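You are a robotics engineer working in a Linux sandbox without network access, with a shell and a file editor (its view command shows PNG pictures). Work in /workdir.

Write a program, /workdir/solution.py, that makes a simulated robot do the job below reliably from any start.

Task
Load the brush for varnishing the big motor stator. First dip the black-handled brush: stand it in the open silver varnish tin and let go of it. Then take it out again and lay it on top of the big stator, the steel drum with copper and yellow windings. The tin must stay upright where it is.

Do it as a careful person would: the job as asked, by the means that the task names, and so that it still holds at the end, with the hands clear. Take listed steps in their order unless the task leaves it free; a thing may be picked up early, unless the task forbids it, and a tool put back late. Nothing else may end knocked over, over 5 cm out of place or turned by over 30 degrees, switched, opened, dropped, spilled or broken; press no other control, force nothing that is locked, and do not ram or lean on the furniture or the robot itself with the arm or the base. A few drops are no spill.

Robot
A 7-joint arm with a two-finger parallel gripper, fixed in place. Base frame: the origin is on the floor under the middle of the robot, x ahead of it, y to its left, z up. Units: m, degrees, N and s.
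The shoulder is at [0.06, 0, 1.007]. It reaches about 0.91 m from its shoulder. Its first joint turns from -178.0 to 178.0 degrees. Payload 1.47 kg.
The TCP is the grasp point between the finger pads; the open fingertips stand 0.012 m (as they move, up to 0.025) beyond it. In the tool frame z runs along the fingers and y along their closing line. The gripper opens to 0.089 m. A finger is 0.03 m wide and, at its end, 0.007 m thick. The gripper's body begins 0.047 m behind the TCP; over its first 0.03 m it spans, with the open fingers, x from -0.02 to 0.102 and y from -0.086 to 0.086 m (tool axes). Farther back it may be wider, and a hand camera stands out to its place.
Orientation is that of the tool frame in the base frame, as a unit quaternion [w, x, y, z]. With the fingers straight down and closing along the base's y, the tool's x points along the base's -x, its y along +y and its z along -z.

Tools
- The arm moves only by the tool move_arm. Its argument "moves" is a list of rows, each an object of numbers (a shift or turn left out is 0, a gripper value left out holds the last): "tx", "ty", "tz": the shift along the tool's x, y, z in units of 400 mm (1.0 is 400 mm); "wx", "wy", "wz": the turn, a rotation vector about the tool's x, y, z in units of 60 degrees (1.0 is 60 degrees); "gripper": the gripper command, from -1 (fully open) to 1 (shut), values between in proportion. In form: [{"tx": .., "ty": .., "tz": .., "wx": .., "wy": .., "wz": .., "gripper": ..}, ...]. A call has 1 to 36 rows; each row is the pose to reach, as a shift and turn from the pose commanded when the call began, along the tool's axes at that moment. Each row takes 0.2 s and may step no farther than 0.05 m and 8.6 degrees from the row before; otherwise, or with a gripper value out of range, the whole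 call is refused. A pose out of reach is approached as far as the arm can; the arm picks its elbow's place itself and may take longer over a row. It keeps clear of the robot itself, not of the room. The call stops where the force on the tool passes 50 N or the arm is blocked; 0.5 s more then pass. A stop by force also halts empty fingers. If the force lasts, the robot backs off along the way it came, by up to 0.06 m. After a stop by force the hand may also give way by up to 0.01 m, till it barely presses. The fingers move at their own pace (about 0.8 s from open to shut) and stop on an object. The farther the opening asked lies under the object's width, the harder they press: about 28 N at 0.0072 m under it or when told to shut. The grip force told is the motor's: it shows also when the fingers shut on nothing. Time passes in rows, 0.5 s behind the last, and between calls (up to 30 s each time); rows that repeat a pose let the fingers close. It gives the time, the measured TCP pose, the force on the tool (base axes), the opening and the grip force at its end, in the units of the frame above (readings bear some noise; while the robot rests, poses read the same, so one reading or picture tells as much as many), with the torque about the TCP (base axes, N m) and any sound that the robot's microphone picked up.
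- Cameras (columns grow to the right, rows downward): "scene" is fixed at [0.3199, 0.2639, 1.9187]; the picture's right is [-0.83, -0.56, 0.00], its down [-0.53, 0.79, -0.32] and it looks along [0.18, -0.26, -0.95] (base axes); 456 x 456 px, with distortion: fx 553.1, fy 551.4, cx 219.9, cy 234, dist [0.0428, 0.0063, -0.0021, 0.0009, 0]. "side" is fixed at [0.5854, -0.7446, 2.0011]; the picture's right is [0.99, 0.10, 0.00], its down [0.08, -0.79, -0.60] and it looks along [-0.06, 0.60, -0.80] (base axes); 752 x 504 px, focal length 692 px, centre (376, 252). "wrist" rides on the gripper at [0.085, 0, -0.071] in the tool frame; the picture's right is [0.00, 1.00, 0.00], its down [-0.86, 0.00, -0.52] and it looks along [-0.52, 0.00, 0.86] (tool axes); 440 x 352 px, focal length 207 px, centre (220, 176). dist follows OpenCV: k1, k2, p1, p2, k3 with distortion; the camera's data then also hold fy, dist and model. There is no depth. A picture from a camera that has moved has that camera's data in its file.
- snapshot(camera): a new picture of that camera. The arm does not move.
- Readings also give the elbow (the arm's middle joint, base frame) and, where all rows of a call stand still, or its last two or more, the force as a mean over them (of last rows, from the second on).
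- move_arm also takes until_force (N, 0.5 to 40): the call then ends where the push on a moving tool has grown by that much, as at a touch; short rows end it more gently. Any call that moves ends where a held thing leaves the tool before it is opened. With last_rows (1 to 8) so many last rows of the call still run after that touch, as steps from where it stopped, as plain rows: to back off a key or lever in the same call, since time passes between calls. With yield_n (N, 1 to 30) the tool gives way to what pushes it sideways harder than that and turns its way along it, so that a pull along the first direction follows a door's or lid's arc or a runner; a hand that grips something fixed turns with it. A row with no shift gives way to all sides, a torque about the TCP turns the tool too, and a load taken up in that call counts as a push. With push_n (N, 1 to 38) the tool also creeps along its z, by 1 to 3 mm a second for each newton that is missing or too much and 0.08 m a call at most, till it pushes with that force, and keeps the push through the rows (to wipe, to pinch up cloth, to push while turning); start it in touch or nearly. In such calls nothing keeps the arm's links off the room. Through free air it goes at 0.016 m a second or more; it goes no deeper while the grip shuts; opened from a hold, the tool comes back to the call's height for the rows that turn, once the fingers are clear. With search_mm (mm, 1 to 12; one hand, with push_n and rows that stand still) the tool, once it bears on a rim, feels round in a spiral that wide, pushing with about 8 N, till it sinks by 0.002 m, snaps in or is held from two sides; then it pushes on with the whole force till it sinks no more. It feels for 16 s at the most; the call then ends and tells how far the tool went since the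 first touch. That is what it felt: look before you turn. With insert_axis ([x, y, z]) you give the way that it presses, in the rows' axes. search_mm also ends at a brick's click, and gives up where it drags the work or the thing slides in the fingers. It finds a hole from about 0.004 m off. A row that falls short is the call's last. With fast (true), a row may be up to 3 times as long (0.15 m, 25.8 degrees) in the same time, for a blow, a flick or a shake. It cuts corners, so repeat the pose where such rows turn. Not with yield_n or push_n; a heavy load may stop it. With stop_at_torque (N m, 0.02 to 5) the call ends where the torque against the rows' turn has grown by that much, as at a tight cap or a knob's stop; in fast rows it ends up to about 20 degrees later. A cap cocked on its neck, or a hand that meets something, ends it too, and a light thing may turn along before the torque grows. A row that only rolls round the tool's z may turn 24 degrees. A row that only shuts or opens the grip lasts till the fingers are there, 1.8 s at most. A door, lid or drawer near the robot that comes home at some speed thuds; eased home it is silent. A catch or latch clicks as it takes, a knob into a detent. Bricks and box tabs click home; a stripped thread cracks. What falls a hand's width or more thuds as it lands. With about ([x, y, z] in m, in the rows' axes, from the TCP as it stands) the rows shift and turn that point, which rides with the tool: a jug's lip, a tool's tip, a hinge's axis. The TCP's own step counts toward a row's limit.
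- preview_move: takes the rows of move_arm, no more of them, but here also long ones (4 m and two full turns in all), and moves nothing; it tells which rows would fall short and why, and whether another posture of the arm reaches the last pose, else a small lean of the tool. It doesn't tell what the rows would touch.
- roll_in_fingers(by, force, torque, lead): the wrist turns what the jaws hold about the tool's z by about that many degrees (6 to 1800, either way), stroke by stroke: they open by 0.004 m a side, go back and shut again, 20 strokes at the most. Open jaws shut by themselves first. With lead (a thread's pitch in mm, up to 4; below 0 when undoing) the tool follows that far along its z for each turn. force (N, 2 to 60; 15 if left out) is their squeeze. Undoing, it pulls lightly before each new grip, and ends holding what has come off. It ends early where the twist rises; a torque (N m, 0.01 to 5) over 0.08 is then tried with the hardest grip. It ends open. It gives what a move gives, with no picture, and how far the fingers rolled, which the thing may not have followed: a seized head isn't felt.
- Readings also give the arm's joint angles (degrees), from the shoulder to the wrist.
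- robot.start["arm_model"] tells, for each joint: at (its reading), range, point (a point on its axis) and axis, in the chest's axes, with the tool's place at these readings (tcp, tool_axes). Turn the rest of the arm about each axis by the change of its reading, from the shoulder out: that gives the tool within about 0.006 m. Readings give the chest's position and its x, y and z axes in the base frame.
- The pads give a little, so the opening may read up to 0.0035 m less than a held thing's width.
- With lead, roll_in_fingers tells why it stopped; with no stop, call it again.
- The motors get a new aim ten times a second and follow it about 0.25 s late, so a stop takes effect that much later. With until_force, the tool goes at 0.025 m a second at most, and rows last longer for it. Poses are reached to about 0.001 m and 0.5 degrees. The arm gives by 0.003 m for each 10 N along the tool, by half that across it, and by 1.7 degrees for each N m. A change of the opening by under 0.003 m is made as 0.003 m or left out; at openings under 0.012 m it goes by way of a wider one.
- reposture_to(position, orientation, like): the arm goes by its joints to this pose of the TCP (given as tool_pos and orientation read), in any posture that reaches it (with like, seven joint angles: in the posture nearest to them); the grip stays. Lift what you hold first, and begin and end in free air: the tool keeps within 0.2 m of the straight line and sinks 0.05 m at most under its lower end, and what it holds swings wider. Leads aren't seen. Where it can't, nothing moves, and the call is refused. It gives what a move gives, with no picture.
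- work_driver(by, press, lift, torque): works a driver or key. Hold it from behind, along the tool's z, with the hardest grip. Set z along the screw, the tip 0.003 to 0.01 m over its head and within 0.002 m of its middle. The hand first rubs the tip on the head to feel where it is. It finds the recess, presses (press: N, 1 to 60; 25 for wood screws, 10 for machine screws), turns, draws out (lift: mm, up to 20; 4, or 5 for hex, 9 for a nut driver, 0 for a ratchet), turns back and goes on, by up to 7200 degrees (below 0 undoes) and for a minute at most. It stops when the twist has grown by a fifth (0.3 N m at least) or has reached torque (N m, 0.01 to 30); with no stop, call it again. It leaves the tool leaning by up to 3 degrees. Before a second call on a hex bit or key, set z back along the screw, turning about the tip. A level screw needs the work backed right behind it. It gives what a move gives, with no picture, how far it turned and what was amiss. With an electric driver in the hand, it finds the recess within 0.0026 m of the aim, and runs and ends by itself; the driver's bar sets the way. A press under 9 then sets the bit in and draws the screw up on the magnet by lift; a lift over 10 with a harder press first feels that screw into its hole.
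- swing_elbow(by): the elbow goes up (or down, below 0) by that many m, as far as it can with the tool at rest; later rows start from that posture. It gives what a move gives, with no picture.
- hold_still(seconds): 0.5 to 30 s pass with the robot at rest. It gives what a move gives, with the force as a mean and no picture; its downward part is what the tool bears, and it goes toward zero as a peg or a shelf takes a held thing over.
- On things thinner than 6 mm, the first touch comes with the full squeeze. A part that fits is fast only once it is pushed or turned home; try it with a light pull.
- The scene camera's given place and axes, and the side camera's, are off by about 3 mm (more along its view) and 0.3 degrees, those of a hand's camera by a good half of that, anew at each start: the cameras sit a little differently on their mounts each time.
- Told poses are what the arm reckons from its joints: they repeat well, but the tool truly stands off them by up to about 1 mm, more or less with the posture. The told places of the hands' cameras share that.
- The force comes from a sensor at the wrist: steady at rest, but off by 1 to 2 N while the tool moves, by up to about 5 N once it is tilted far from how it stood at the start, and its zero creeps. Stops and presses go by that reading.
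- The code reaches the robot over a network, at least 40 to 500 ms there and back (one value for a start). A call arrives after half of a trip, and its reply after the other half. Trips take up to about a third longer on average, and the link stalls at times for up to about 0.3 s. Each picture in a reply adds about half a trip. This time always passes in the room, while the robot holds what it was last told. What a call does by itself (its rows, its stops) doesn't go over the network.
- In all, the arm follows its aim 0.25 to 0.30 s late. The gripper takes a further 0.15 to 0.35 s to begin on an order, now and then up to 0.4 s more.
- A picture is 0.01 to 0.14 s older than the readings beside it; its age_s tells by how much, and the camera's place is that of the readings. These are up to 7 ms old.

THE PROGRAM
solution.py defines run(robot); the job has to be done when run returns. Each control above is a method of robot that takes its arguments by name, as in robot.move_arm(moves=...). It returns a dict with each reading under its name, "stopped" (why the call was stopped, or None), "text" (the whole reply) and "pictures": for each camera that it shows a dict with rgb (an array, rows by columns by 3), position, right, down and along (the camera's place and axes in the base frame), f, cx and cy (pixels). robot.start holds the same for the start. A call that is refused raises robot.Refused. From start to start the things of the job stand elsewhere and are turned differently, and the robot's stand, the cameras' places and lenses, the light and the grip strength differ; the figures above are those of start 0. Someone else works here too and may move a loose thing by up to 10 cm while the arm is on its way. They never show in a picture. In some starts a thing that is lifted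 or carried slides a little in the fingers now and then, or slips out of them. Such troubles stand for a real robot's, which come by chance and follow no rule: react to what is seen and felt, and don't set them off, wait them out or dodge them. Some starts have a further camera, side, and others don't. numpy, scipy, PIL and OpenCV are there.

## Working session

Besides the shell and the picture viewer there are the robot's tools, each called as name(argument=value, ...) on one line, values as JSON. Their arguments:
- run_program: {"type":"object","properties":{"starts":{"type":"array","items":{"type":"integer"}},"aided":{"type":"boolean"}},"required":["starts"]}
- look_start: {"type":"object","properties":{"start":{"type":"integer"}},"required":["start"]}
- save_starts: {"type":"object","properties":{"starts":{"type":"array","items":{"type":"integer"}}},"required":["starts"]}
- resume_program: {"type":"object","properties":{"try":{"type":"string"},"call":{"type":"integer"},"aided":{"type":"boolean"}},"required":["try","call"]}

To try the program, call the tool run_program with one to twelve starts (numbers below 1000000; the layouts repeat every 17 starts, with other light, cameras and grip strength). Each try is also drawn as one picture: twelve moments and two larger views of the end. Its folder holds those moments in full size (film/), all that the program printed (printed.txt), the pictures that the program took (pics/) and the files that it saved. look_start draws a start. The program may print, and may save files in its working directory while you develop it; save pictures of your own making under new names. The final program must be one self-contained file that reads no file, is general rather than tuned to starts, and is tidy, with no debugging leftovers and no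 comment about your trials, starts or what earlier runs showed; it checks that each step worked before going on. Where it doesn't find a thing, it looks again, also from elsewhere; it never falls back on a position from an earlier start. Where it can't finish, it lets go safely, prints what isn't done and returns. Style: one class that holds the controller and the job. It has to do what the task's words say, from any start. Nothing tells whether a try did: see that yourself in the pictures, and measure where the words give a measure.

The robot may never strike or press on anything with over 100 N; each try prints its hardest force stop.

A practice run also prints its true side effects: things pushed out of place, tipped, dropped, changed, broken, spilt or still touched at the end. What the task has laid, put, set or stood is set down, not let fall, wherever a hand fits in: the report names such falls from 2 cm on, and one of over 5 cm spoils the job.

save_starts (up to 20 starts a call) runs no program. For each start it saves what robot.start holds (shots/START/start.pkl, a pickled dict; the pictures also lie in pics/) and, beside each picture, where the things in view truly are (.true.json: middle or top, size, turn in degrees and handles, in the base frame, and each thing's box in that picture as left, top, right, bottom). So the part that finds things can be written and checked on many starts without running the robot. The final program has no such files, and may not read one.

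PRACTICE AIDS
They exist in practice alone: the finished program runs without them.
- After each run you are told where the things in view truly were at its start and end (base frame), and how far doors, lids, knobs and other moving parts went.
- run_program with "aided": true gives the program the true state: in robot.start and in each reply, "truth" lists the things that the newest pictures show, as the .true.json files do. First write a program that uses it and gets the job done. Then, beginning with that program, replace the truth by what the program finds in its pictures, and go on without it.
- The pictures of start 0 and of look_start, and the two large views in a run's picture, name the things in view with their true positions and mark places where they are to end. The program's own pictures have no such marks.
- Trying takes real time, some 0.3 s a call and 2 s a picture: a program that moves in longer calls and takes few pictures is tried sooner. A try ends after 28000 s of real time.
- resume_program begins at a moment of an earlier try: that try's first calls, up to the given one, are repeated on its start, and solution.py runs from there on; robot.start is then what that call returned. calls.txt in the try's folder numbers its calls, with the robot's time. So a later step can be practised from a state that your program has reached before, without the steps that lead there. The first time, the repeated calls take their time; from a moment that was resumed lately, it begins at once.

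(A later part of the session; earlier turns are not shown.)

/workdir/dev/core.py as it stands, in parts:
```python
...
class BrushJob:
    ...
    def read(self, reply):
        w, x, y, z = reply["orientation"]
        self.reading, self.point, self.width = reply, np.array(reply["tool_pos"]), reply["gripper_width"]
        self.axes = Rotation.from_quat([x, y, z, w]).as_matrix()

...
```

```bash
cd /workdir/dev; cp core.py ../solution.py; cd ..; wc -l solution.py; python -c "import ast;ast.parse(open('solution.py').read())"; cat solution.py | head -420
```

```text
911 solution.py
"""Stand the varnish brush in the open tin, let go, then lay it on top of the big stator.

The brush is pinched at the end of its handle with the fingertips. With that grip it lies level
under a hand that points down, and stands in the tin under a hand that is tipped forward.
Things are found by laying their known shapes over the pictures; heights are settled by touch.
"""
import cv2
import numpy as np
from scipy.spatial.transform import Rotation

X, Y, UP = np.eye(3)

# The workplace (m). Heights of things count from the bench top.
BENCH = 0.85
TIN_HEIGHT, TIN_FLOOR, TIN_RIM, TIN_BODY = 0.130, 0.004, 0.0355, 0.0435
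STATOR_HEIGHT, STATOR_DRUM = 0.184, 0.095

# The brush: stations along it, from the middle of its stiff part toward the bristles, and its half widths.
END, GRIP, SEAM, FERRULE, TIP = -0.0755, -0.051, 0.046, 0.06, 0.1165
HALF_THICK = 0.006
PROFILE = np.array([(END, 0.001), (-0.0715, 0.005), (-0.0675, 0.0075), (-0.06, 0.0094), (-0.048, 0.0099),
                    (-0.03, 0.0088), (-0.01, 0.007), (0.01, 0.0058), (0.021, 0.0056), (0.0275, 0.0078),
                    (0.035, 0.011), (SEAM, 0.0125), (TIP, 0.0135)])
# Ways to pinch it, the usual one first: a station, and 1 if the bristles are on the hand's camera side, else -1.
PINCHES = [(GRIP, -1), (GRIP, 1), (FERRULE, -1), (FERRULE, 1)]

# The robot.
SHOULDER = np.array([0.06, 0.0, 1.007])
WRIST_BACK, WRIST_ASIDE, WRIST_REACH = 0.247, 0.076, 0.635
FULL_OPENING, OPENING, NARROW_OPENING, FINGERTIP = 0.089, 0.042, 0.0225, 0.025
CAMERA, SIGHT = np.array([0.085, 0.0, -0.071]), np.array([-0.28, 0.0, 0.96])
SKYLINE = BENCH + STATOR_HEIGHT + 0.03
TIN_TWIST, STATOR_TWIST, TIN_LEAN = np.radians([100, 130, 20])


# ---------------------------------------------------------------- geometry

def norm(v):
    return np.linalg.norm(v, axis=-1)


def unit(v):
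    return v / norm(v)[..., None]


def wrap(angle):
    return (angle + np.pi) % (2 * np.pi) - np.pi


def heading(angle):
    return np.stack([np.cos(angle), np.sin(angle), np.zeros_like(angle)], -1)


def azimuth(v):
    return np.arctan2(v[1], v[0])


def bearing(point):
    return azimuth(point - SHOULDER)


def apart(a, b):
    return norm((a - b)[..., :2])


def at_height(point, z):
    return np.array([point[0], point[1], z])


def lattice(*ticks):
    return np.stack(np.meshgrid(*ticks), -1).reshape(-1, len(ticks))


def turn(vector):
    return Rotation.from_rotvec(vector).as_matrix()


def turn_of(matrix):
    return Rotation.from_matrix(matrix).as_rotvec()


def attitude(angle, tilt=0.0):
    """Tool axes with the camera side toward the azimuth angle and the fingers tipped that way from straight down."""
    x = np.cos(tilt) * heading(angle) + np.sin(tilt) * UP
    z = np.sin(tilt) * heading(angle) - np.cos(tilt) * UP
    return np.c_[x, np.cross(z, x), z]


def swing_and_twist(axes):
    """Splits tool axes into a tipping (rotation vector) and the azimuth of the upright hand before it."""
    about = np.cross(-UP, axes[:, 2])
    swing = about / max(norm(about), 1e-9) * np.arctan2(norm(about), -axes[2, 2])
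    return swing, azimuth(turn(-swing) @ axes[:, 0])


def stretch(point, axes):
    """The least distance from the shoulder to the wrist for this tool pose."""
    arm = point - WRIST_BACK * axes[:, 2] - SHOULDER
    along = arm @ axes[:, 2]
    return np.hypot(along, norm(arm - along * axes[:, 2]) - WRIST_ASIDE)


def tipped_outward(point, axes):
    """The axes, tipped ever farther so that the fingers point away from the shoulder."""
    about = np.cross(heading(bearing(point)), UP)
    return (turn(about * angle) @ axes for angle in np.radians(np.arange(60)))


def within_reach(point, axes):
    """The axes, tipped outward as far as it takes for the arm to reach the point."""
    for tipped in tipped_outward(point, axes):
        if stretch(point, tipped) <= WRIST_REACH:
            break
    return tipped


def finger_shapes(opening):
    """Corner points of the pads and the knuckles of both fingers, in the tool frame."""
    tip = 0.0253 - 0.0133 * (opening / FULL_OPENING) ** 3
    pad = ((0, 0.0005), (0.007, 0.0005), (0, -0.04), (0.014, -0.03))
    knuckle = ((0.001, -0.035), (0.018, -0.034), (0.044, -0.058), (0.046, -0.068), (0.001, -0.06))
    return [np.array([(x, side * (opening / 2 + y), tip + z) for x in (-half, half) for y, z in outline])
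            for side in (-1, 1) for half, outline in ((0.0155, pad), (0.017, knuckle))]


def hand_points(opening):
    """Points of the fingers, the body, the camera and the wrist, in the tool frame."""
    fingers = [(shape[:, None] + shape).reshape(-1, 3) / 2 for shape in finger_shapes(opening)]
    body = lattice(np.linspace(-0.035, 0.035, 5), np.linspace(-0.06, 0.06, 7), np.linspace(-0.05, -0.17, 5))
    camera = lattice([0.06, 0.085, 0.105], [-0.022, 0, 0.022], [-0.047, -0.095])
    socket = lattice([-0.065], [-0.022, 0, 0.022], [-0.08, -0.13])
    wrist = [0.05 * heading(a) + z * UP for a in np.arange(8) * np.pi / 4 for z in (-0.18, -0.22, -0.26)]
    return np.concatenate(fingers + [body, camera, socket, wrist])


def can_shape(top, radius):
    """Points round the top and the foot of a cylinder that stands on the bench."""
    ring = radius * heading(np.arange(16) * np.pi / 8)
    return np.concatenate([at_height(top, z) + ring for z in np.linspace(BENCH, top[2], 4)])


def gap_to_can(points, top, radius):
    """The least distance from the points to an upright cylinder with the given middle of its top."""
    out, over = apart(points, top) - radius, points[:, 2] - top[2]
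    return np.where((out > 0) & (over > 0), np.hypot(out, over), np.maximum(out, over)).min()


# ---------------------------------------------------------------- pictures

def pixels(view, points):
    rays = (points - view["position"]).astype(np.float32)
    x, y, z = np.moveaxis(rays @ np.array([view["right"], view["down"], view["along"]], np.float32).T, -1, 0)
    x, y = x / np.maximum(z, 1e-3), y / np.maximum(z, 1e-3)
    if view.get("dist") is not None:
        k1, k2, p1, p2, k3 = map(float, view["dist"][:5])
        r = np.minimum(x * x + y * y, 1.0)
        gain = 1 + r * (k1 + r * (k2 + r * k3))
        x, y = x * gain + 2 * p1 * x * y + p2 * (r + 2 * x * x), y * gain + p1 * (r + 2 * y * y) + 2 * p2 * x * y
    return np.stack([view["cx"] - 0.5 + view["f"] * x, view["cy"] - 0.5 + view.get("fy", view["f"]) * y], -1)


def colour_cast(rgb):
    """The tint of the least warm parts of a picture. Nearly all things here are grey or warmer than grey."""
    patches = cv2.resize(rgb, None, fx=0.125, fy=0.125, interpolation=cv2.INTER_AREA).reshape(-1, 3) + 1
    tints = patches / patches.mean(1, keepdims=True)
    ill_lit = (patches.max(1) > 245) | (patches.mean(1) < 25)
    return np.median(tints[np.argsort(tints[:, 0] - tints[:, 2] + 9 * ill_lit)[:len(tints) // 7]], 0)


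def prepare(picture):
    """Adds three channels, free of the colour cast: log brightness, yellowness and redness."""
    rgb = cv2.GaussianBlur(picture["rgb"].astype(np.float32), (0, 0), 0.6)
    rgb /= colour_cast(rgb)
    r, g, b = cv2.split(rgb)
    level = rgb.mean(2) + 12
    return dict(picture, channels=cv2.merge([np.log(level), (np.minimum(r, g) - b) / level, (r - g) / level]))


def hide(view, shapes):
    """The view with its channels NaN behind the convex shapes, each given by its corner points."""
    mask = np.zeros(view["channels"].shape[:2], np.uint8)
    for shape in shapes:
        ahead = shape[(shape - view["position"]) @ view["along"] > 0.01]
        if len(ahead):
            cv2.fillConvexPoly(mask, cv2.convexHull(pixels(view, ahead).round().astype(np.int32)), 1)
    return dict(view, channels=np.where(mask[..., None] > 0, np.float32("nan"), view["channels"]))


def sample(view, points):
    """The channels where the points appear; NaN where they are out of sight."""
    where = pixels(view, points).astype(np.float32).reshape(-1, points.shape[-2], 2)
    parts = [cv2.remap(view["channels"], where[i:i + 30000], None, cv2.INTER_LINEAR, borderValue=(np.nan,) * 3)
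             for i in range(0, len(where), 30000)]
    return np.concatenate(parts).reshape(points.shape)


def pixel_size(view, point):
    return norm(view["position"] - point) / view["f"]


def ramp(x, low, high):
    return np.clip((np.nan_to_num(x, nan=low) - low) / (high - low), 0, 1)


def grid(centre, radius, step):
    ticks = np.arange(-radius, radius + step / 2, step)
    x, y = np.meshgrid(ticks, ticks)
    return centre + np.stack([x, y, 0 * x], -1)


def climb(score, start, steps, rounds, span=2):
    """Searches ever finer lattices round start; gives the best parameters and their score."""
    best, steps = np.array(start, float), np.array(steps, float)
    moves = lattice(*[np.arange(-span, span + 1)] * len(best))
    for _ in range(rounds):
        tried = best + moves * steps
        values = score(tried)
        best, steps = tried[values.argmax()], steps * 0.6
    return best, values.max()


def rings(view, centres, radii):
    """The channels on level circles, indexed by channel, centre, radius and angle."""
    offsets = np.array(radii)[:, None, None] * heading(np.arange(32) * np.pi / 16)
    return np.moveaxis(sample(view, centres[:, None, None] + offsets), -1, 0)


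def stator_score(view, centres):
    """A bright yellow ring between a dark bore and a dark drum."""
    light, yellow, _ = rings(view, centres, [0.025, 0.058, 0.064, 0.070, 0.084])
    winding = ramp(yellow[:, 1:4], 0.35, 0.8) * ramp(light[:, 1:4] - light[:, 4:], 0.3, 1.2)
    bore = ramp(light[:, 1:4].max(1) - light[:, 0], 0.3, 1.2)
    return (winding.max(1) + winding.mean(1)).mean(1) * (1 + bore.mean(1)) / 4


def tin_score(view, centres):
    """A thin, varnish-stained rim round a dark mouth."""
    light, yellow, _ = rings(view, centres, [0.012, 0.026, TIN_RIM, 0.043])
    mouth = ramp(light[:, 2] - np.maximum(light[:, 0], light[:, 1]), 0.2, 1.2)
    rim = ramp(yellow[:, 2] - np.maximum(yellow[:, 3], 0.1), 0.0, 0.6)
    return (mouth * (0.25 + 0.75 * rim)).mean(1)


def find_round(score, view, centre, radius, step):
    """The best place for a round top at the height of centre, and its score."""
    centres = grid(centre, radius, step).reshape(1, -1, 3).swapaxes(0, 1)
    centres = centres[np.isfinite(sample(view, centres)[..., 0])]
    if not len(centres):
        return centre, 0.0
    start = centres[score(view, centres).argmax()]
    shift, value = climb(lambda p: score(view, start + p @ [X, Y]), [0, 0], [step / 2] * 2, 5)
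    return start + shift @ [X, Y], value


def brush_cues(view, middle, axis, across, gap, step, upto=TIP):
    """Channel pairs (within, without) across the edges of the brush, for n poses given as n by 3 arrays.

    They are the flanks of the handle, its round end, its seam with the ferrule and the flanks of the head.
    """
    middle, axis, across = (a[:, None] for a in np.broadcast_arrays(middle, axis, across))
    sight = unit(view["position"] - middle)
    side, normal = unit(np.cross(axis, sight)), np.cross(axis, across)
    wide, thick = (across * side).sum(-1), (normal * side).sum(-1)
    slant = gap / np.maximum(norm(np.cross(axis, sight)), 0.3)[..., None]

    def pair(within, without):
        return sample(view, within), sample(view, without)

    def flanks(stations):
        half = np.hypot(np.interp(stations, *PROFILE.T) * wide, 0.9 * HALF_THICK * thick)[..., None]
        spine = middle + stations[:, None] * axis
        return pair(*(np.stack([spine + off * side, spine - off * side], 1)
                      for off in (np.maximum(half - gap, 0.3 * half), half + gap)))

    cap = np.array([[-0.7], [0.0], [0.7]])
    outward = np.sin(cap) * side - np.cos(cap) * axis
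    rim = middle + (END + 0.0075) * axis + 0.007 * outward
    step_out = gap * np.sin(cap) * side - slant * np.cos(cap) * axis
    face = middle + 0.9 * HALF_THICK * normal * np.sign((normal * sight).sum(-1, keepdims=True))
    seam = face + SEAM * axis + np.array([[-0.006], [0.0], [0.006]]) * across
    return (flanks(np.arange(END + 0.005, min(upto, SEAM - 0.002), step)), pair(rim - step_out, rim + step_out),
            pair(seam - slant * axis, seam + slant * axis), flanks(np.arange(SEAM + 0.005, TIP - 0.005, 2 * step)))


def grey(channels):
    return 1 - ramp(np.abs(channels[..., 1:] - 0.02).sum(-1), 0.2, 0.5)


def contrast(within, without, if_lighter=0.5):
    """From 0 to 1, how clear an edge is. It counts for less where the inside is the lighter one."""
    step = without - within
    light = np.maximum(step[..., 0], -if_lighter * step[..., 0])
    return np.nan_to_num(np.tanh((light + 1.5 * np.abs(step[..., 1:]).sum(-1)) / 0.35))


def handle_score(flanks, end):
    """An evenly grey shape with clear edges on both flanks and round its end."""
    light = flanks[0][..., 0]
    level = np.nansum(light, (1, 2), keepdims=True) / np.isfinite(light).sum((1, 2), keepdims=True).clip(1)
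    sides = contrast(*flanks) * grey(flanks[0]) * (1 - ramp(np.abs(light - level), 0.22, 0.66))
    return 0.4 * (sides.min(1) + sides.mean(1)).mean(1) + 0.2 * contrast(*end).mean(1)


def lying_score(view, places, height, gap, step):
    """From 0 to 1, how well the picture shows the brush lying flat at places (x, y, azimuth of the bristles)."""
    middle, angle = np.c_[places[:, :2], np.full(len(places), height)], places[:, 2]
    flanks, end, (wood, brass), head = brush_cues(view, middle, heading(angle), heading(angle + np.pi / 2), gap, step)
    seam = np.nan_to_num(np.tanh((brass[..., 1] - wood[..., 1]) / 0.3)).clip(0) * grey(wood)
    yellow_head = ramp(head[0][..., 1], 0.08, 0.25) * (0.4 + 0.6 * contrast(*head, if_lighter=1))
    seam = (seam.mean(1) + seam.max(1)) / 2     # glare can whiten a part of the brass
    return handle_score(flanks, end) * (0.7 * seam + 0.3 * yellow_head.mean((1, 2)))


def find_lying(view, centre, radius):
    """Likely places of the brush lying at the height of centre, the best first: (score, middle, axis)."""
    height, spots = centre[2], grid(centre, radius, 0.003)
    channels = sample(view, spots)
    dark_streak = cv2.morphologyEx(np.nan_to_num(channels[..., 0]), cv2.MORPH_BLACKHAT, np.ones((9, 9), np.uint8))
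    keep = np.isfinite(channels[..., 0]) & (grey(channels) > 0) & (np.indices(spots.shape[:2]).sum(0) % 2 == 0)
    spots = spots[keep][np.argsort(-dark_streak[keep])[:4000]]
    if not len(spots):
        return []

    def score(gap, step):
        return lambda places: lying_score(view, places, height, gap, step)

    tried = [np.c_[spots[:, :2], np.full(len(spots), angle)] for angle in np.radians(np.arange(0, 360, 6))]
    tried, values = np.concatenate(tried), np.concatenate([score(0.004, 0.014)(places) for places in tried])
    found = []
    for _ in range(5):
        place = tried[values.argmax()]
        values[(apart(tried, place) < 0.03) & (np.cos(tried[:, 2] - place[2]) > 0.9)] = -1
        fine = max(0.0012, 1.3 * pixel_size(view, at_height(place, height)))
        place, _ = climb(score(0.003, 0.006), place, [0.003, 0.003, 0.03], 3, span=3)
        place, _ = climb(score(fine, 0.003), place, [0.001, 0.001, 0.01], 4)
        found.append((score(max(0.003, fine), 0.004)(place[None])[0], at_height(place, height), heading(place[2])))
    return sorted(found, key=lambda candidate: -candidate[0])


def standing_pose(tin, places):
    """Middle, axis and cross direction of a brush that stands on the tin's floor.

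    A place is x and y of the axis at the mouth and at the floor, from the tin's middle, and the roll.
    """
    mouth = tin + places[:, :2] @ [X, Y]
    tip = tin + places[:, 2:4] @ [X, Y] - (TIN_HEIGHT - TIN_FLOOR - 0.003) * UP
    axis = unit(tip - mouth)
    level = heading(places[:, 4])
    return tip - TIP * axis, axis, unit(level - axis * (level * axis).sum(-1, keepdims=True))


def find_standing(views, tin):
    """The brush standing in the tin, from pictures taken from different sides: (score, middle, axis)."""
    def score(gap):
        def of(places):
            seen = [handle_score(*brush_cues(view, *standing_pose(tin, places), gap, 0.004, upto=-0.022)[:2])
                    for view in views]
            off_rim = np.abs(norm(places[:, :2]) - 0.025) / 0.01
            through_wall = np.maximum(norm(places[:, 2:4]) - 0.038, 0) / 0.004
            return (np.mean(seen, 0) + np.min(seen, 0)) / 2 - 0.05 * (off_rim ** 2 + through_wall ** 2)
        return of

    lean, foot, aside = lattice(np.radians(np.arange(0, 360, 4)), [0.036, 0.024, 0.012, 0], [-0.8, -0.4, 0, 0.4, 0.8]).T
    tried = np.c_[0.025 * heading(lean)[:, :2], -foot[:, None] * heading(lean + aside)[:, :2], lean + np.pi / 2]
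    place = tried[score(0.003)(tried).argmax()]
    place, _ = climb(score(0.002), place, [0.001, 0.001, 0.004, 0.004, 0.6], 2)
    place, _ = climb(score(0.0012), place, [0.0005, 0.0005, 0.002, 0.002, 0.2], 3)
    middle, axis, _ = standing_pose(tin, place[None])
    return score(0.003)(place[None])[0], middle[0], axis[0]


def held_pose(grips):
    """Middle and axis of the brush in the tool frame.

    A grip is x and z of the handle's grip station and the pitch by which the brush turns from -x toward z.
    """
    grips = np.asarray(grips)
    axis = np.sin(grips[..., 2:]) * UP - np.cos(grips[..., 2:]) * X
    return grips[..., :1] * X + grips[..., 1:2] * UP - GRIP * axis, axis


def find_pitch(view, point, axes, grip, width):
    """The pitch of the held brush, told by where its handle gives way to brass, and whether that is in sight.

    If it is hidden behind the gripper's body, the pitch given is the least that would have shown it.
    """
    pitches = np.radians(np.arange(35, -30, -0.25))
    middle, axis = held_pose(np.c_[np.tile(grip[:2], (len(pitches), 1)), pitches])
    face = np.interp(width, [0.013, 0.0185], [0.0125, HALF_THICK])     # a narrow grip has the brush on edge
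    seams = (middle + SEAM * axis - face * np.cross(Y, axis))[:, None] + np.outer([-0.002, 0, 0.002], Y)
    yellow = sample(view, point + seams @ axes.T)[..., 1].mean(1)
    yellow = yellow[np.isfinite(yellow)] - np.median(yellow[:20])
    brass = np.convolve(yellow > 0.1, np.ones(6), "valid") == 6
    return (pitches[brass.argmax()], True) if brass.any() else (pitches[len(brass)], False)


# ---------------------------------------------------------------- the controller and the job

class BrushJob:
    class Trouble(Exception):
        """A step did not work out; the job looks again and goes on from what it finds."""

    def __init__(self, robot):
        self.robot = robot
        self.read(robot.start)
        self.opening = OPENING
        self.fixed_cameras = [name for name in robot.start["pictures"] if name != "wrist"]
        self.tin = self.stator = None   # the middles of their tops
        self.home = None                # middle and axis of the brush where it lay at first
        self.last_seen = None           # where the brush last was
        self.grip = None                # how it sits in the fingers, while it is held
        self.good_grip = False          # whether that grip is fit to stand it in the tin
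        self.put = None                 # where it has just been set down on purpose
        self.blocked = []               # ways of pinching it in which the hand met something
        self.dipped = False

    # ---- moving

    def read(self, reply):
        w, x, y, z = reply["orientation"]
```

```bash
cd /workdir; sed -n 420,911p solution.py
```

```text
        w, x, y, z = reply["orientation"]
        self.reading, self.point, self.width = reply, np.array(reply["tool_pos"]), reply["gripper_width"]
        self.axes = Rotation.from_quat([x, y, z, w]).as_matrix()

    def send(self, poses, **options):
        """One call of the arm through the poses. Tells whether it ended at a touch that was asked for."""
        rows = []
        for point, axes in poses:
            shift, spin = self.axes.T @ (point - self.point) / 0.4, np.degrees(turn_of(self.axes.T @ axes)) / 60
            rows.append(dict(zip(("tx", "ty", "tz", "wx", "wy", "wz"), map(float, (*shift, *spin))),
                             gripper=1 - 2 * self.opening / FULL_OPENING))
        self.read(self.robot.move_arm(moves=rows, **options))
        if self.grip is not None:
            self.last_seen = self.brush_at(0.0)
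            if self.width < 0.004:
                self.grip, self.opening = None, OPENING
                raise self.Trouble("the brush slipped out of the fingers")
        stopped = self.reading["stopped"]
        if stopped and not ("until_force" in options and "as was asked" in stopped):
            raise self.Trouble(stopped)
        return bool(stopped)

    def rows_to(self, point, axes, step, start=None):
        origin, first = start or (self.point, self.axes)
        spin = turn_of(first.T @ axes)
        count = int(max(norm(point - origin) / step, np.degrees(norm(spin)) / 7)) + 1
        return [(origin + (point - origin) * k, first @ turn(spin * k)) for k in np.arange(1, count + 1) / count]

    def off_by(self, point, axes):
        """How far the tool is from the pose, a turn counting by its arc at 0.1 m."""
        return max(norm(point - self.point), 0.1 * norm(turn_of(self.axes.T @ axes)))

    def move(self, point, axes, step=0.035):
        """A short, straight move that has to arrive."""
        for _ in range(3):
            self.send(self.rows_to(point, axes, step)[:20])
            if self.off_by(point, axes) < 0.002:
                return
        if self.off_by(point, axes) > 0.006:
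            raise self.Trouble("the arm fell short of its aim")

    def rise(self, height):
        point = self.point + height * UP
        self.move(point, within_reach(point, self.axes), step=0.02)

    def feel(self, point, axes, force):
        """Goes slowly toward the point and tells whether something was touched on the way."""
        return self.send(self.rows_to(point, axes, 0.01)[:36], until_force=force)

    def set_fingers(self, opening):
        self.opening = opening
        self.send([(self.point, self.axes)])

    def keep_elbow_up(self):
        roll = np.radians(self.reading["joint angles"][6])
        wrist = self.point + self.axes @ [-WRIST_ASIDE * np.cos(roll), WRIST_ASIDE * np.sin(roll), -WRIST_BACK]
        line = unit(wrist - SHOULDER)
        sideways = unit(np.cross(line, np.array(self.reading["elbow"]) - SHOULDER))
        if sideways @ unit(np.cross(line, UP)) < np.cos(np.radians(22)):
            self.read(self.robot.swing_elbow(by=0.3))

    def route(self, point, axes):
        """Poses from here toward the given one, with hand and brush over the skyline and the wrist not wound up."""
        outline = hand_points(self.width)
        if self.grip is not None:
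            middle, axis = held_pose(self.grip)
            outline = np.vstack([outline, middle + END * axis, middle + TIP * axis])
        (swing0, twist0), (swing1, twist1) = swing_and_twist(self.axes), swing_and_twist(axes)
        roll = np.radians(self.reading["joint angles"][6])
        twist0, twist1 = wrap(twist0 - bearing(self.point) + roll) - roll, wrap(twist1 - bearing(point))
        sweep = bearing(point) - bearing(self.point)
        radius0, radius1 = apart(self.point, SHOULDER), apart(point, SHOULDER)
        count = int(max(np.hypot(sweep * max(radius0, radius1), radius1 - radius0) / 0.03,
                        np.degrees(abs(twist1 - twist0 + sweep) + norm(swing1 - swing0)) / 6)) + 1
        poses = []
        for k in np.arange(count + 1) / count:
            angle = bearing(self.point) + k * sweep
            wanted = turn(swing0 + k * (swing1 - swing0)) @ attitude(angle + twist0 + k * (twist1 - twist0))
            here = at_height(SHOULDER + (radius0 + k * (radius1 - radius0)) * heading(angle),
                             self.point[2] + k * (point[2] - self.point[2]))
            for _ in range(3):
                here[2] = max(here[2], SKYLINE - (outline @ within_reach(here, wanted)[2]).min())
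            poses.append((here, within_reach(here, wanted)))
        return poses

    def travel(self, point, axes, descend=True):
        """A move through free air, in short stretches with the elbow and the grip checked between them.

        Unless it may descend, it ends over the skyline above the point.
        """
        for _ in range(4):
            rows, end, grip = [], (self.point, self.axes), self.grip
            for pose in self.route(point, axes) + [(point, within_reach(point, axes))] * descend:
                rows += self.rows_to(*pose, 0.04, start=end)
                end = pose
            for first in range(0, len(rows), 9):
                if self.point[2] > BENCH + STATOR_HEIGHT:
                    self.keep_elbow_up()
                self.send(self.rows_to(*rows[first], 0.045) + rows[first + 1:first + 9])
                if grip is not None and abs(self.check_grip() - grip[2]) > 0.15:
                    break
            else:
                if self.off_by(*end) > 0.002:
                    self.move(*end)
                return
        raise self.Trouble("the brush keeps turning in the fingers")

    def approach(self, point, twist):
        """The azimuth of the hand's camera side over the point; it keeps the tipped hand away from the stator."""
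        return bearing(point) - twist * np.sign(wrap(bearing(self.tin) - bearing(self.stator)))

    # ---- looking

    def look(self, camera="wrist"):
        view = prepare(self.robot.snapshot(camera=camera)["pictures"][camera])
        shapes = finger_shapes(self.width) + [lattice([0.0255, -0.03], [-0.07, 0.07], [-0.0465])]
        return hide(view, [self.point + shape @ self.axes.T for shape in shapes])

    def look_down_on(self, point, angle):
        """A picture from above, with the point in the part that the fingers leave free."""
        height = max(point[2] + 0.14, SKYLINE + 0.05)
        for axes in tipped_outward(point, attitude(angle)):
            sight, eye = axes @ SIGHT, axes @ CAMERA
            post = point + sight * (height + eye[2] - point[2]) / sight[2] - eye
            if stretch(post, axes) <= WRIST_REACH:
                break
        self.travel(post, axes)
        return self.look()

    def views(self, near=None):
        """Ever more pictures of the bench: from the fixed cameras, then from all with the arm in other places."""
        yield from map(self.look, self.fixed_cameras)
        middle = 0.0 if self.stator is None else bearing(self.stator)
        angles = np.clip(middle + np.radians([-35, 35, 0, -70, 70]), -1.8, 1.8)
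        for post in ([] if near is None else [near]) + list(SHOULDER + 0.45 * heading(angles) + 0.05 * UP):
            yield self.look_down_on(post, bearing(post) - TIN_TWIST)
            yield from map(self.look, self.fixed_cameras)

    def search_round(self, name, score, height, least):
        for view in self.views():
            top, value = find_round(score, view, np.array([0.25, 0.0, BENCH + height]), 0.7, 0.005)
            if value > least:
                return top
        raise self.Trouble(f"the {name} is nowhere to be seen")

    def survey(self):
        if self.stator is None:
            self.stator = self.search_round("stator", stator_score, STATOR_HEIGHT, 0.4)
        if self.tin is None:
            self.tin = self.search_round("tin", tin_score, TIN_HEIGHT, 0.28)

    def spot_tin(self, view, beyond=0.0):
        """Takes the tin's place from the picture, if it shows it at least so far from the known one."""
        top, value = find_round(tin_score, view, self.tin, 0.13, 0.003)
        seen = value > 0.28 and apart(top, self.tin) >= beyond
        self.tin = top if seen else self.tin
        return seen

    def spot_stator(self, view):
        top, value = find_round(stator_score, view, self.stator, 0.13, 0.006)
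        self.stator = top if value > 0.35 else self.stator
        return value > 0.35

    def cans(self):
        return (self.stator, STATOR_DRUM), (self.tin, TIN_BODY)

    def spot_lying(self, view, near, least):
        """Where the brush may lie on the bench, the stator or the tin, the best first: (middle, axis)."""
        centre, radius = (self.stator, 0.55) if near is None else (near, 0.15)
        bench = hide(view, [can_shape(*can) for can in self.cans()])
        found = find_lying(bench, at_height(centre, BENCH + HALF_THICK), radius)
        for top, size in self.cans():
            if apart(centre, top) < size + radius:
                places = find_lying(view, top + HALF_THICK * UP, size + 0.02)
                found += [place for place in places if apart(place[1], top) < size + 0.01]
        return [place[1:] for place in sorted(found, key=lambda place: -place[0]) if place[0] > least]

    def confirm_lying(self, middle, axis):
        """Middle and axis of the brush as seen from right above, if it lies at or near the given place.

        The ferrule may glare toward one end of the brush, so a vain look is repeated from the other.
        """
        for facing in (-1, 1):
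            for _ in range(3):
                found = self.spot_lying(self.look_down_on(middle + 0.02 * axis, azimuth(facing * axis)), middle, 0.42)
                if not found:
                    break
                if norm(found[0][0] - middle) < 0.04 and found[0][1] @ axis > 0.9:
                    return found[0]
                middle, axis = found[0]
        return None

    def spot_standing(self):
        """Middle and axis of the brush if it stands in the tin, seen from two sides, else None.

        A faint sighting counts only if another from elsewhere has the handle's end in the same place.
        """
        sighted = []
        for twist in (TIN_TWIST, STATOR_TWIST):
            angle, views = self.approach(self.tin, twist), []
            axes = attitude(angle, np.radians(35))
            for aside in (-0.06, 0.06):
                self.travel(self.tin - 0.09 * heading(angle) + aside * axes[:, 1] + 0.13 * UP, axes)
                views.append(self.look())
                self.spot_tin(views[-1])
            value, middle, axis = find_standing(views, self.tin)
            if value > 0.5:
                end = middle + END * axis
                if value > 0.78 or any(norm(end - other) < 0.005 for other in sighted):
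                    return middle, axis
                sighted.append(end)
        return None

    def lies_on_stator(self):
        for twist in (STATOR_TWIST, STATOR_TWIST / 2):
            view = self.look_down_on(self.stator, self.approach(self.stator, twist))
            self.spot_stator(view)
            if any(value > 0.45 and apart(middle, self.stator) < 0.045
                   for value, middle, _ in find_lying(view, self.stator + HALF_THICK * UP, 0.06)):
                return True
        return False

    # ---- holding the brush

    def brush_at(self, station):
        middle, axis = held_pose(self.grip)
        return self.point + self.axes @ (middle + station * axis)

    def turned_round(self):
        """Whether the bristles of the held brush are on the hand's camera side."""
        return np.cos(self.grip[2]) < -0.4

    def hold_pose(self, station, place, angle, slope):
        """The tool pose that has a station of the held brush at the place.

        The hand's camera side points toward the azimuth angle, and the handle rises that way by slope.
        """
        middle, axis = held_pose(self.grip)
        axes = attitude(angle, slope - self.grip[2])
        return place - axes @ (middle + station * axis), axes

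    def check_grip(self):
        """Looks how far the brush has turned between the fingers; gives its pitch."""
        x, z, pitch = self.grip
        if self.good_grip and abs(pitch) < np.radians(33):
            seen, in_sight = find_pitch(self.look(), self.point, self.axes, self.grip, self.width)
            if in_sight and abs(seen - pitch) > np.radians(2.5):
                pitch = seen
            elif not in_sight and pitch > seen + np.radians(1.5):
                pitch = seen - np.radians(2)
            self.grip = np.array([x, z, pitch])
        return pitch

    def close_on(self, middle, axis):
        """Shuts the fingers on the brush at the given pose and checks that it stays put between them."""
        self.set_fingers(0.0)
        width = self.width
        self.set_fingers(0.0)
        if not 0.008 < self.width < 0.03 or abs(self.width - width) > 0.0006:
            self.set_fingers(OPENING)
            raise self.Trouble("the fingers got no firm hold of the brush")
        station, axis = self.axes.T @ (middle + GRIP * axis - self.point), self.axes.T @ axis
        self.grip = np.array([station[0], station[2], np.arctan2(axis[2], -axis[0])])
        self.good_grip = abs(station[0]) < 0.02 and abs(self.grip[2]) < np.radians(33)
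        self.put, self.blocked = None, []

    def let_go(self, place):
        self.grip, self.put = None, place
        self.set_fingers(OPENING)

    def has_room(self, point, axes):
        """Whether the pose is within reach, with the open hand clear of the stator and the tin beside it."""
        outline = point + hand_points(OPENING) @ axes.T
        return stretch(point, axes) < WRIST_REACH + 0.005 and all(
            gap_to_can(outline, top, radius) > 0.003 for top, radius in self.cans() if top[2] > point[2] - 0.012)

    def pinch_pose(self, middle, axis, way):
        """The most upright tool pose with room that pinches the lying brush in the given way, else None."""
        station, facing = way
        tilts = sorted(lattice(np.arange(-30, 55, 3), np.arange(-15, 16, 3)), key=lambda tilt: np.abs(tilt) @ [1, 2])
        for pitch, roll in np.radians(tilts):
            axes = turn(axis * roll) @ attitude(azimuth(facing * axis), pitch)
            point = middle + station * axis - axes @ [-0.025 * np.clip(pitch, -0.5, 0.5), 0, FINGERTIP - 0.005]
            if self.has_room(point, axes):
                return point, axes
        return None

    def come_down(self, point, axes, way):
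        """Feels down to the pose. If something is in the way, this way of pinching is not tried again."""
        if self.feel(point, axes, 4) and self.point[2] > point[2] + 0.003:
            self.blocked.append(way)
            raise self.Trouble("the hand met something beside the brush")

    def pick_up(self, middle, axis):
        """Lowers the fingertips astride the lying brush until they touch what it lies on, and lifts it."""
        way = next((way for way in PINCHES if way not in self.blocked and self.pinch_pose(middle, axis, way)), None)
        if way is None:
            self.blocked = []
            raise self.Trouble("the hand has no room where the brush lies")
        point, axes = self.pinch_pose(middle, axis, way)
        self.travel(point + 0.07 * UP, axes, descend=False)
        self.come_down(point + 0.045 * UP, axes, way)
        view = self.look()
        if np.isfinite(sample(view, middle + np.outer([END, FERRULE], axis)[None])).all():
            found = [place for place in self.spot_lying(view, middle, 0.3) if norm(place[0] - middle) < 0.015]
            pinch = found and found[0][1] @ axis > 0.98 and self.pinch_pose(*found[0], way)
            if not pinch:
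                raise self.Trouble("the brush is no longer where it was seen")
            (middle, axis), (point, axes) = found[0], pinch
        self.come_down(point + 0.022 * UP, axes, way)
        self.feel(point - 0.007 * UP, axes, 3)
        if self.point[2] > point[2] + 0.014:
            self.blocked.append(way)
            raise self.Trouble("the fingers met something beside the brush")
        # An open finger may stand on the card under the stator; close beside the brush both get further down.
        aside = 0.0015 * axes[:, 1] * np.sign(axes[:, 1] @ (point - self.stator))
        self.move(self.point + aside + 0.002 * UP, axes)
        self.set_fingers(NARROW_OPENING)
        self.feel(point + aside - 0.007 * UP, axes, 3)
        self.close_on(middle, axis)
        self.rise(0.03)

    def take_from_tin(self, middle, axis):
        """Grips the handle that sticks out of the tin: across it if it leans the right way, else from behind."""
        station, y = middle + (GRIP - 0.005) * axis, unit(np.cross(-axis, UP))
        if abs(wrap(azimuth(-axis) - self.approach(self.tin, TIN_TWIST))) < np.radians(35):
            axes = np.c_[-axis, y, np.cross(-axis, y)]
        else:
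            axes = min((np.c_[np.cross(side, axis), side, axis] for side in (y, -y)),
                       key=lambda a: abs(wrap(swing_and_twist(a)[1] - bearing(self.tin))))
        point, back = station - 0.015 * axes[:, 2], -axes[:, 2]
        self.travel(point + 0.06 * back, axes)
        self.move(point + 0.04 * back, axes)
        try:
            if self.feel(point, axes, 3) and norm(point - self.point) > 0.004:
                raise self.Trouble("the fingers met something on their way to the handle")
            self.close_on(middle, axis)
        except self.Trouble:
            self.move(point + 0.06 * back, axes)
            raise

    def draw_out(self):
        """If the brush reaches into the tin, draws it out through the middle of the mouth."""
        tip = self.brush_at(TIP)
        if apart(tip, self.tin) < TIN_BODY + 0.01 and tip[2] < self.tin[2]:
            self.move(self.point + self.tin + 0.02 * UP - tip, self.axes, step=0.015)

    def level_pose(self, place, angle):
        """The tool pose that holds the brush level with its middle at the place and the camera side toward angle."""
        return self.hold_pose(0.0, place, angle, np.pi * self.turned_round())

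    def lay(self, place, angle):
        """Lowers the brush level from the skyline until it bears at the place."""
        self.travel(*self.level_pose(place + 0.03 * UP, angle), descend=False)
        point, axes = self.level_pose(place - 0.012 * UP, angle)
        if not self.feel(point, within_reach(point, axes), 2):
            raise self.Trouble("nothing was felt under the brush")
        early = self.brush_at(0.0)[2] - place[2]
        if early > 0.02:
            self.grip = self.grip + np.arcsin(min(early / (TIP - GRIP), 1.0)) * np.sign(np.cos(self.grip[2])) * UP
            self.rise(0.02)
            raise self.Trouble("the brush hangs lower than it should")
        self.rise(0.001)

    # ---- the steps

    def fetch_brush(self):
        """Finds the brush, wherever it is, and takes hold of it."""
        if self.last_seen is not None and apart(self.last_seen, self.tin) < 0.2:
            standing = self.spot_standing()
            if standing is not None:
                self.dipped = self.dipped or self.put == "tin"
                return self.take_from_tin(*standing)
        self.put, tried = None, []
        for view in self.views(self.last_seen):
            for middle, axis in self.spot_lying(view, None, 0.33)[:3]:
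                if all(norm(middle - other) > 0.03 for other in tried):
                    tried.append(middle)
                    found = self.confirm_lying(middle, axis)
                    if found is not None:
                        self.last_seen = found[0]
                        self.home = self.home or (at_height(found[0], BENCH + HALF_THICK), found[1])
                        return self.pick_up(*found)
        raise self.Trouble("the brush is nowhere to be seen")

    def stand_in_tin(self):
        """Slides the brush aslant into the tin until its bristles touch the floor, and lets go."""
        if not self.spot_tin(self.look_down_on(self.tin, self.approach(self.tin, TIN_TWIST))):
            self.tin = None
            raise self.Trouble("the tin is not where it was seen")
        angle, floor = self.approach(self.tin, TIN_TWIST), TIN_HEIGHT - TIN_FLOOR

        def tip_at(depth):
            place = self.tin - depth * UP - 0.026 * (depth + 0.02) / (floor + 0.02) * heading(angle)
            return self.hold_pose(TIP, place, angle, np.pi / 2 - TIN_LEAN)

        def check_tin():
            if any(self.spot_tin(self.look(camera), beyond=0.02) for camera in self.fixed_cameras):
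                raise self.Trouble("the tin has been moved")

        self.travel(*tip_at(-0.02))
        self.keep_elbow_up()
        self.move(*tip_at(-0.02))
        check_tin()
        touched = self.feel(*tip_at(floor + 0.013), 2)
        self.rise(0.001)
        check_tin()
        if not touched or self.brush_at(TIP)[2] > BENCH + 0.035:
            self.good_grip = False
            raise self.Trouble("the bristles did not find the tin's floor")
        self.let_go("tin")
        self.move(self.point - 0.06 * self.axes[:, 2], self.axes)

    def lay_on_stator(self):
        """Lays the brush across the bore, so that handle and bristles rest on the windings."""
        angle = self.approach(self.stator, STATOR_TWIST)
        if not self.spot_stator(self.look_down_on(self.stator, angle)):
            self.stator = None
            raise self.Trouble("the stator is not where it was seen")
        self.lay(self.stator + HALF_THICK * UP, angle)
        self.let_go("stator")
        self.rise(0.04)

    def put_back(self):
        """Lays the brush on a bare part of the bench, to take it again with a better grip."""
        self.lay(*self.free_place())
        self.let_go("bench")
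        self.rise(0.04)

    def free_place(self):
        """A place and the hand's azimuth for the brush, with room to let go of it and to pinch it the usual way.

        It is where the brush lay at first, or else the strip between the stator and the tin.
        """
        home, along = self.home
        line = unit(at_height(self.tin - self.stator, 0.0))
        strip = at_height(self.stator + STATOR_DRUM * line + self.tin - TIN_BODY * line, 2 * home[2]) / 2
        across = np.cross(line, UP)
        options = [(home, along), (home + (END + TIP) * along, -along), (strip, across), (strip, -across)]
        options = [(middle, axis, azimuth(axis if self.turned_round() else -axis)) for middle, axis in options]

        def merit(option):
            middle, axis, angle = option
            pinch = self.pinch_pose(middle, axis, PINCHES[0])
            return self.has_room(*self.level_pose(middle, angle)), bool(pinch) and pinch[1][2, 2] < -0.87

        return max(options, key=merit)[::2]

    def step(self):
        """Does what is due next; tells whether the job is done."""
        self.survey()
        if self.put == "stator" and self.lies_on_stator():
            return True
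        if self.grip is None:
            self.fetch_brush()
        self.draw_out()
        if self.dipped and abs(np.sin(self.grip[2])) < np.sin(np.radians(42)):
            self.lay_on_stator()
        elif self.good_grip or np.radians(42) < self.grip[2] < 2:
            self.stand_in_tin()
        else:
            self.put_back()
        return False

    def give_up(self):
        """Sets the brush down if it is held, lifts the hand clear and says what is left undone."""
        try:
            if self.grip is not None:
                self.draw_out()
                self.put_back()
            self.rise(max(SKYLINE + 0.05 - self.point[2], 0.0))
        except (self.Trouble, self.robot.Refused) as trouble:
            print(f"Could not clear up: {trouble}.")
        print("Not done: laying the brush on the stator" + ("." if self.dipped else ", and dipping it before."))

    def run(self):
        troubles = []
        for _ in range(24):
            try:
                if self.step():
                    print("Done: the brush was stood in the tin and now lies on the stator.")
                    return
            except (self.Trouble, self.robot.Refused) as trouble:
                print(f"Setback: {trouble}.")
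                troubles.append(str(trouble))
                if troubles.count(troubles[-1]) > 4:
                    break
        self.give_up()


def run(robot):
    BrushJob(robot).run()
```

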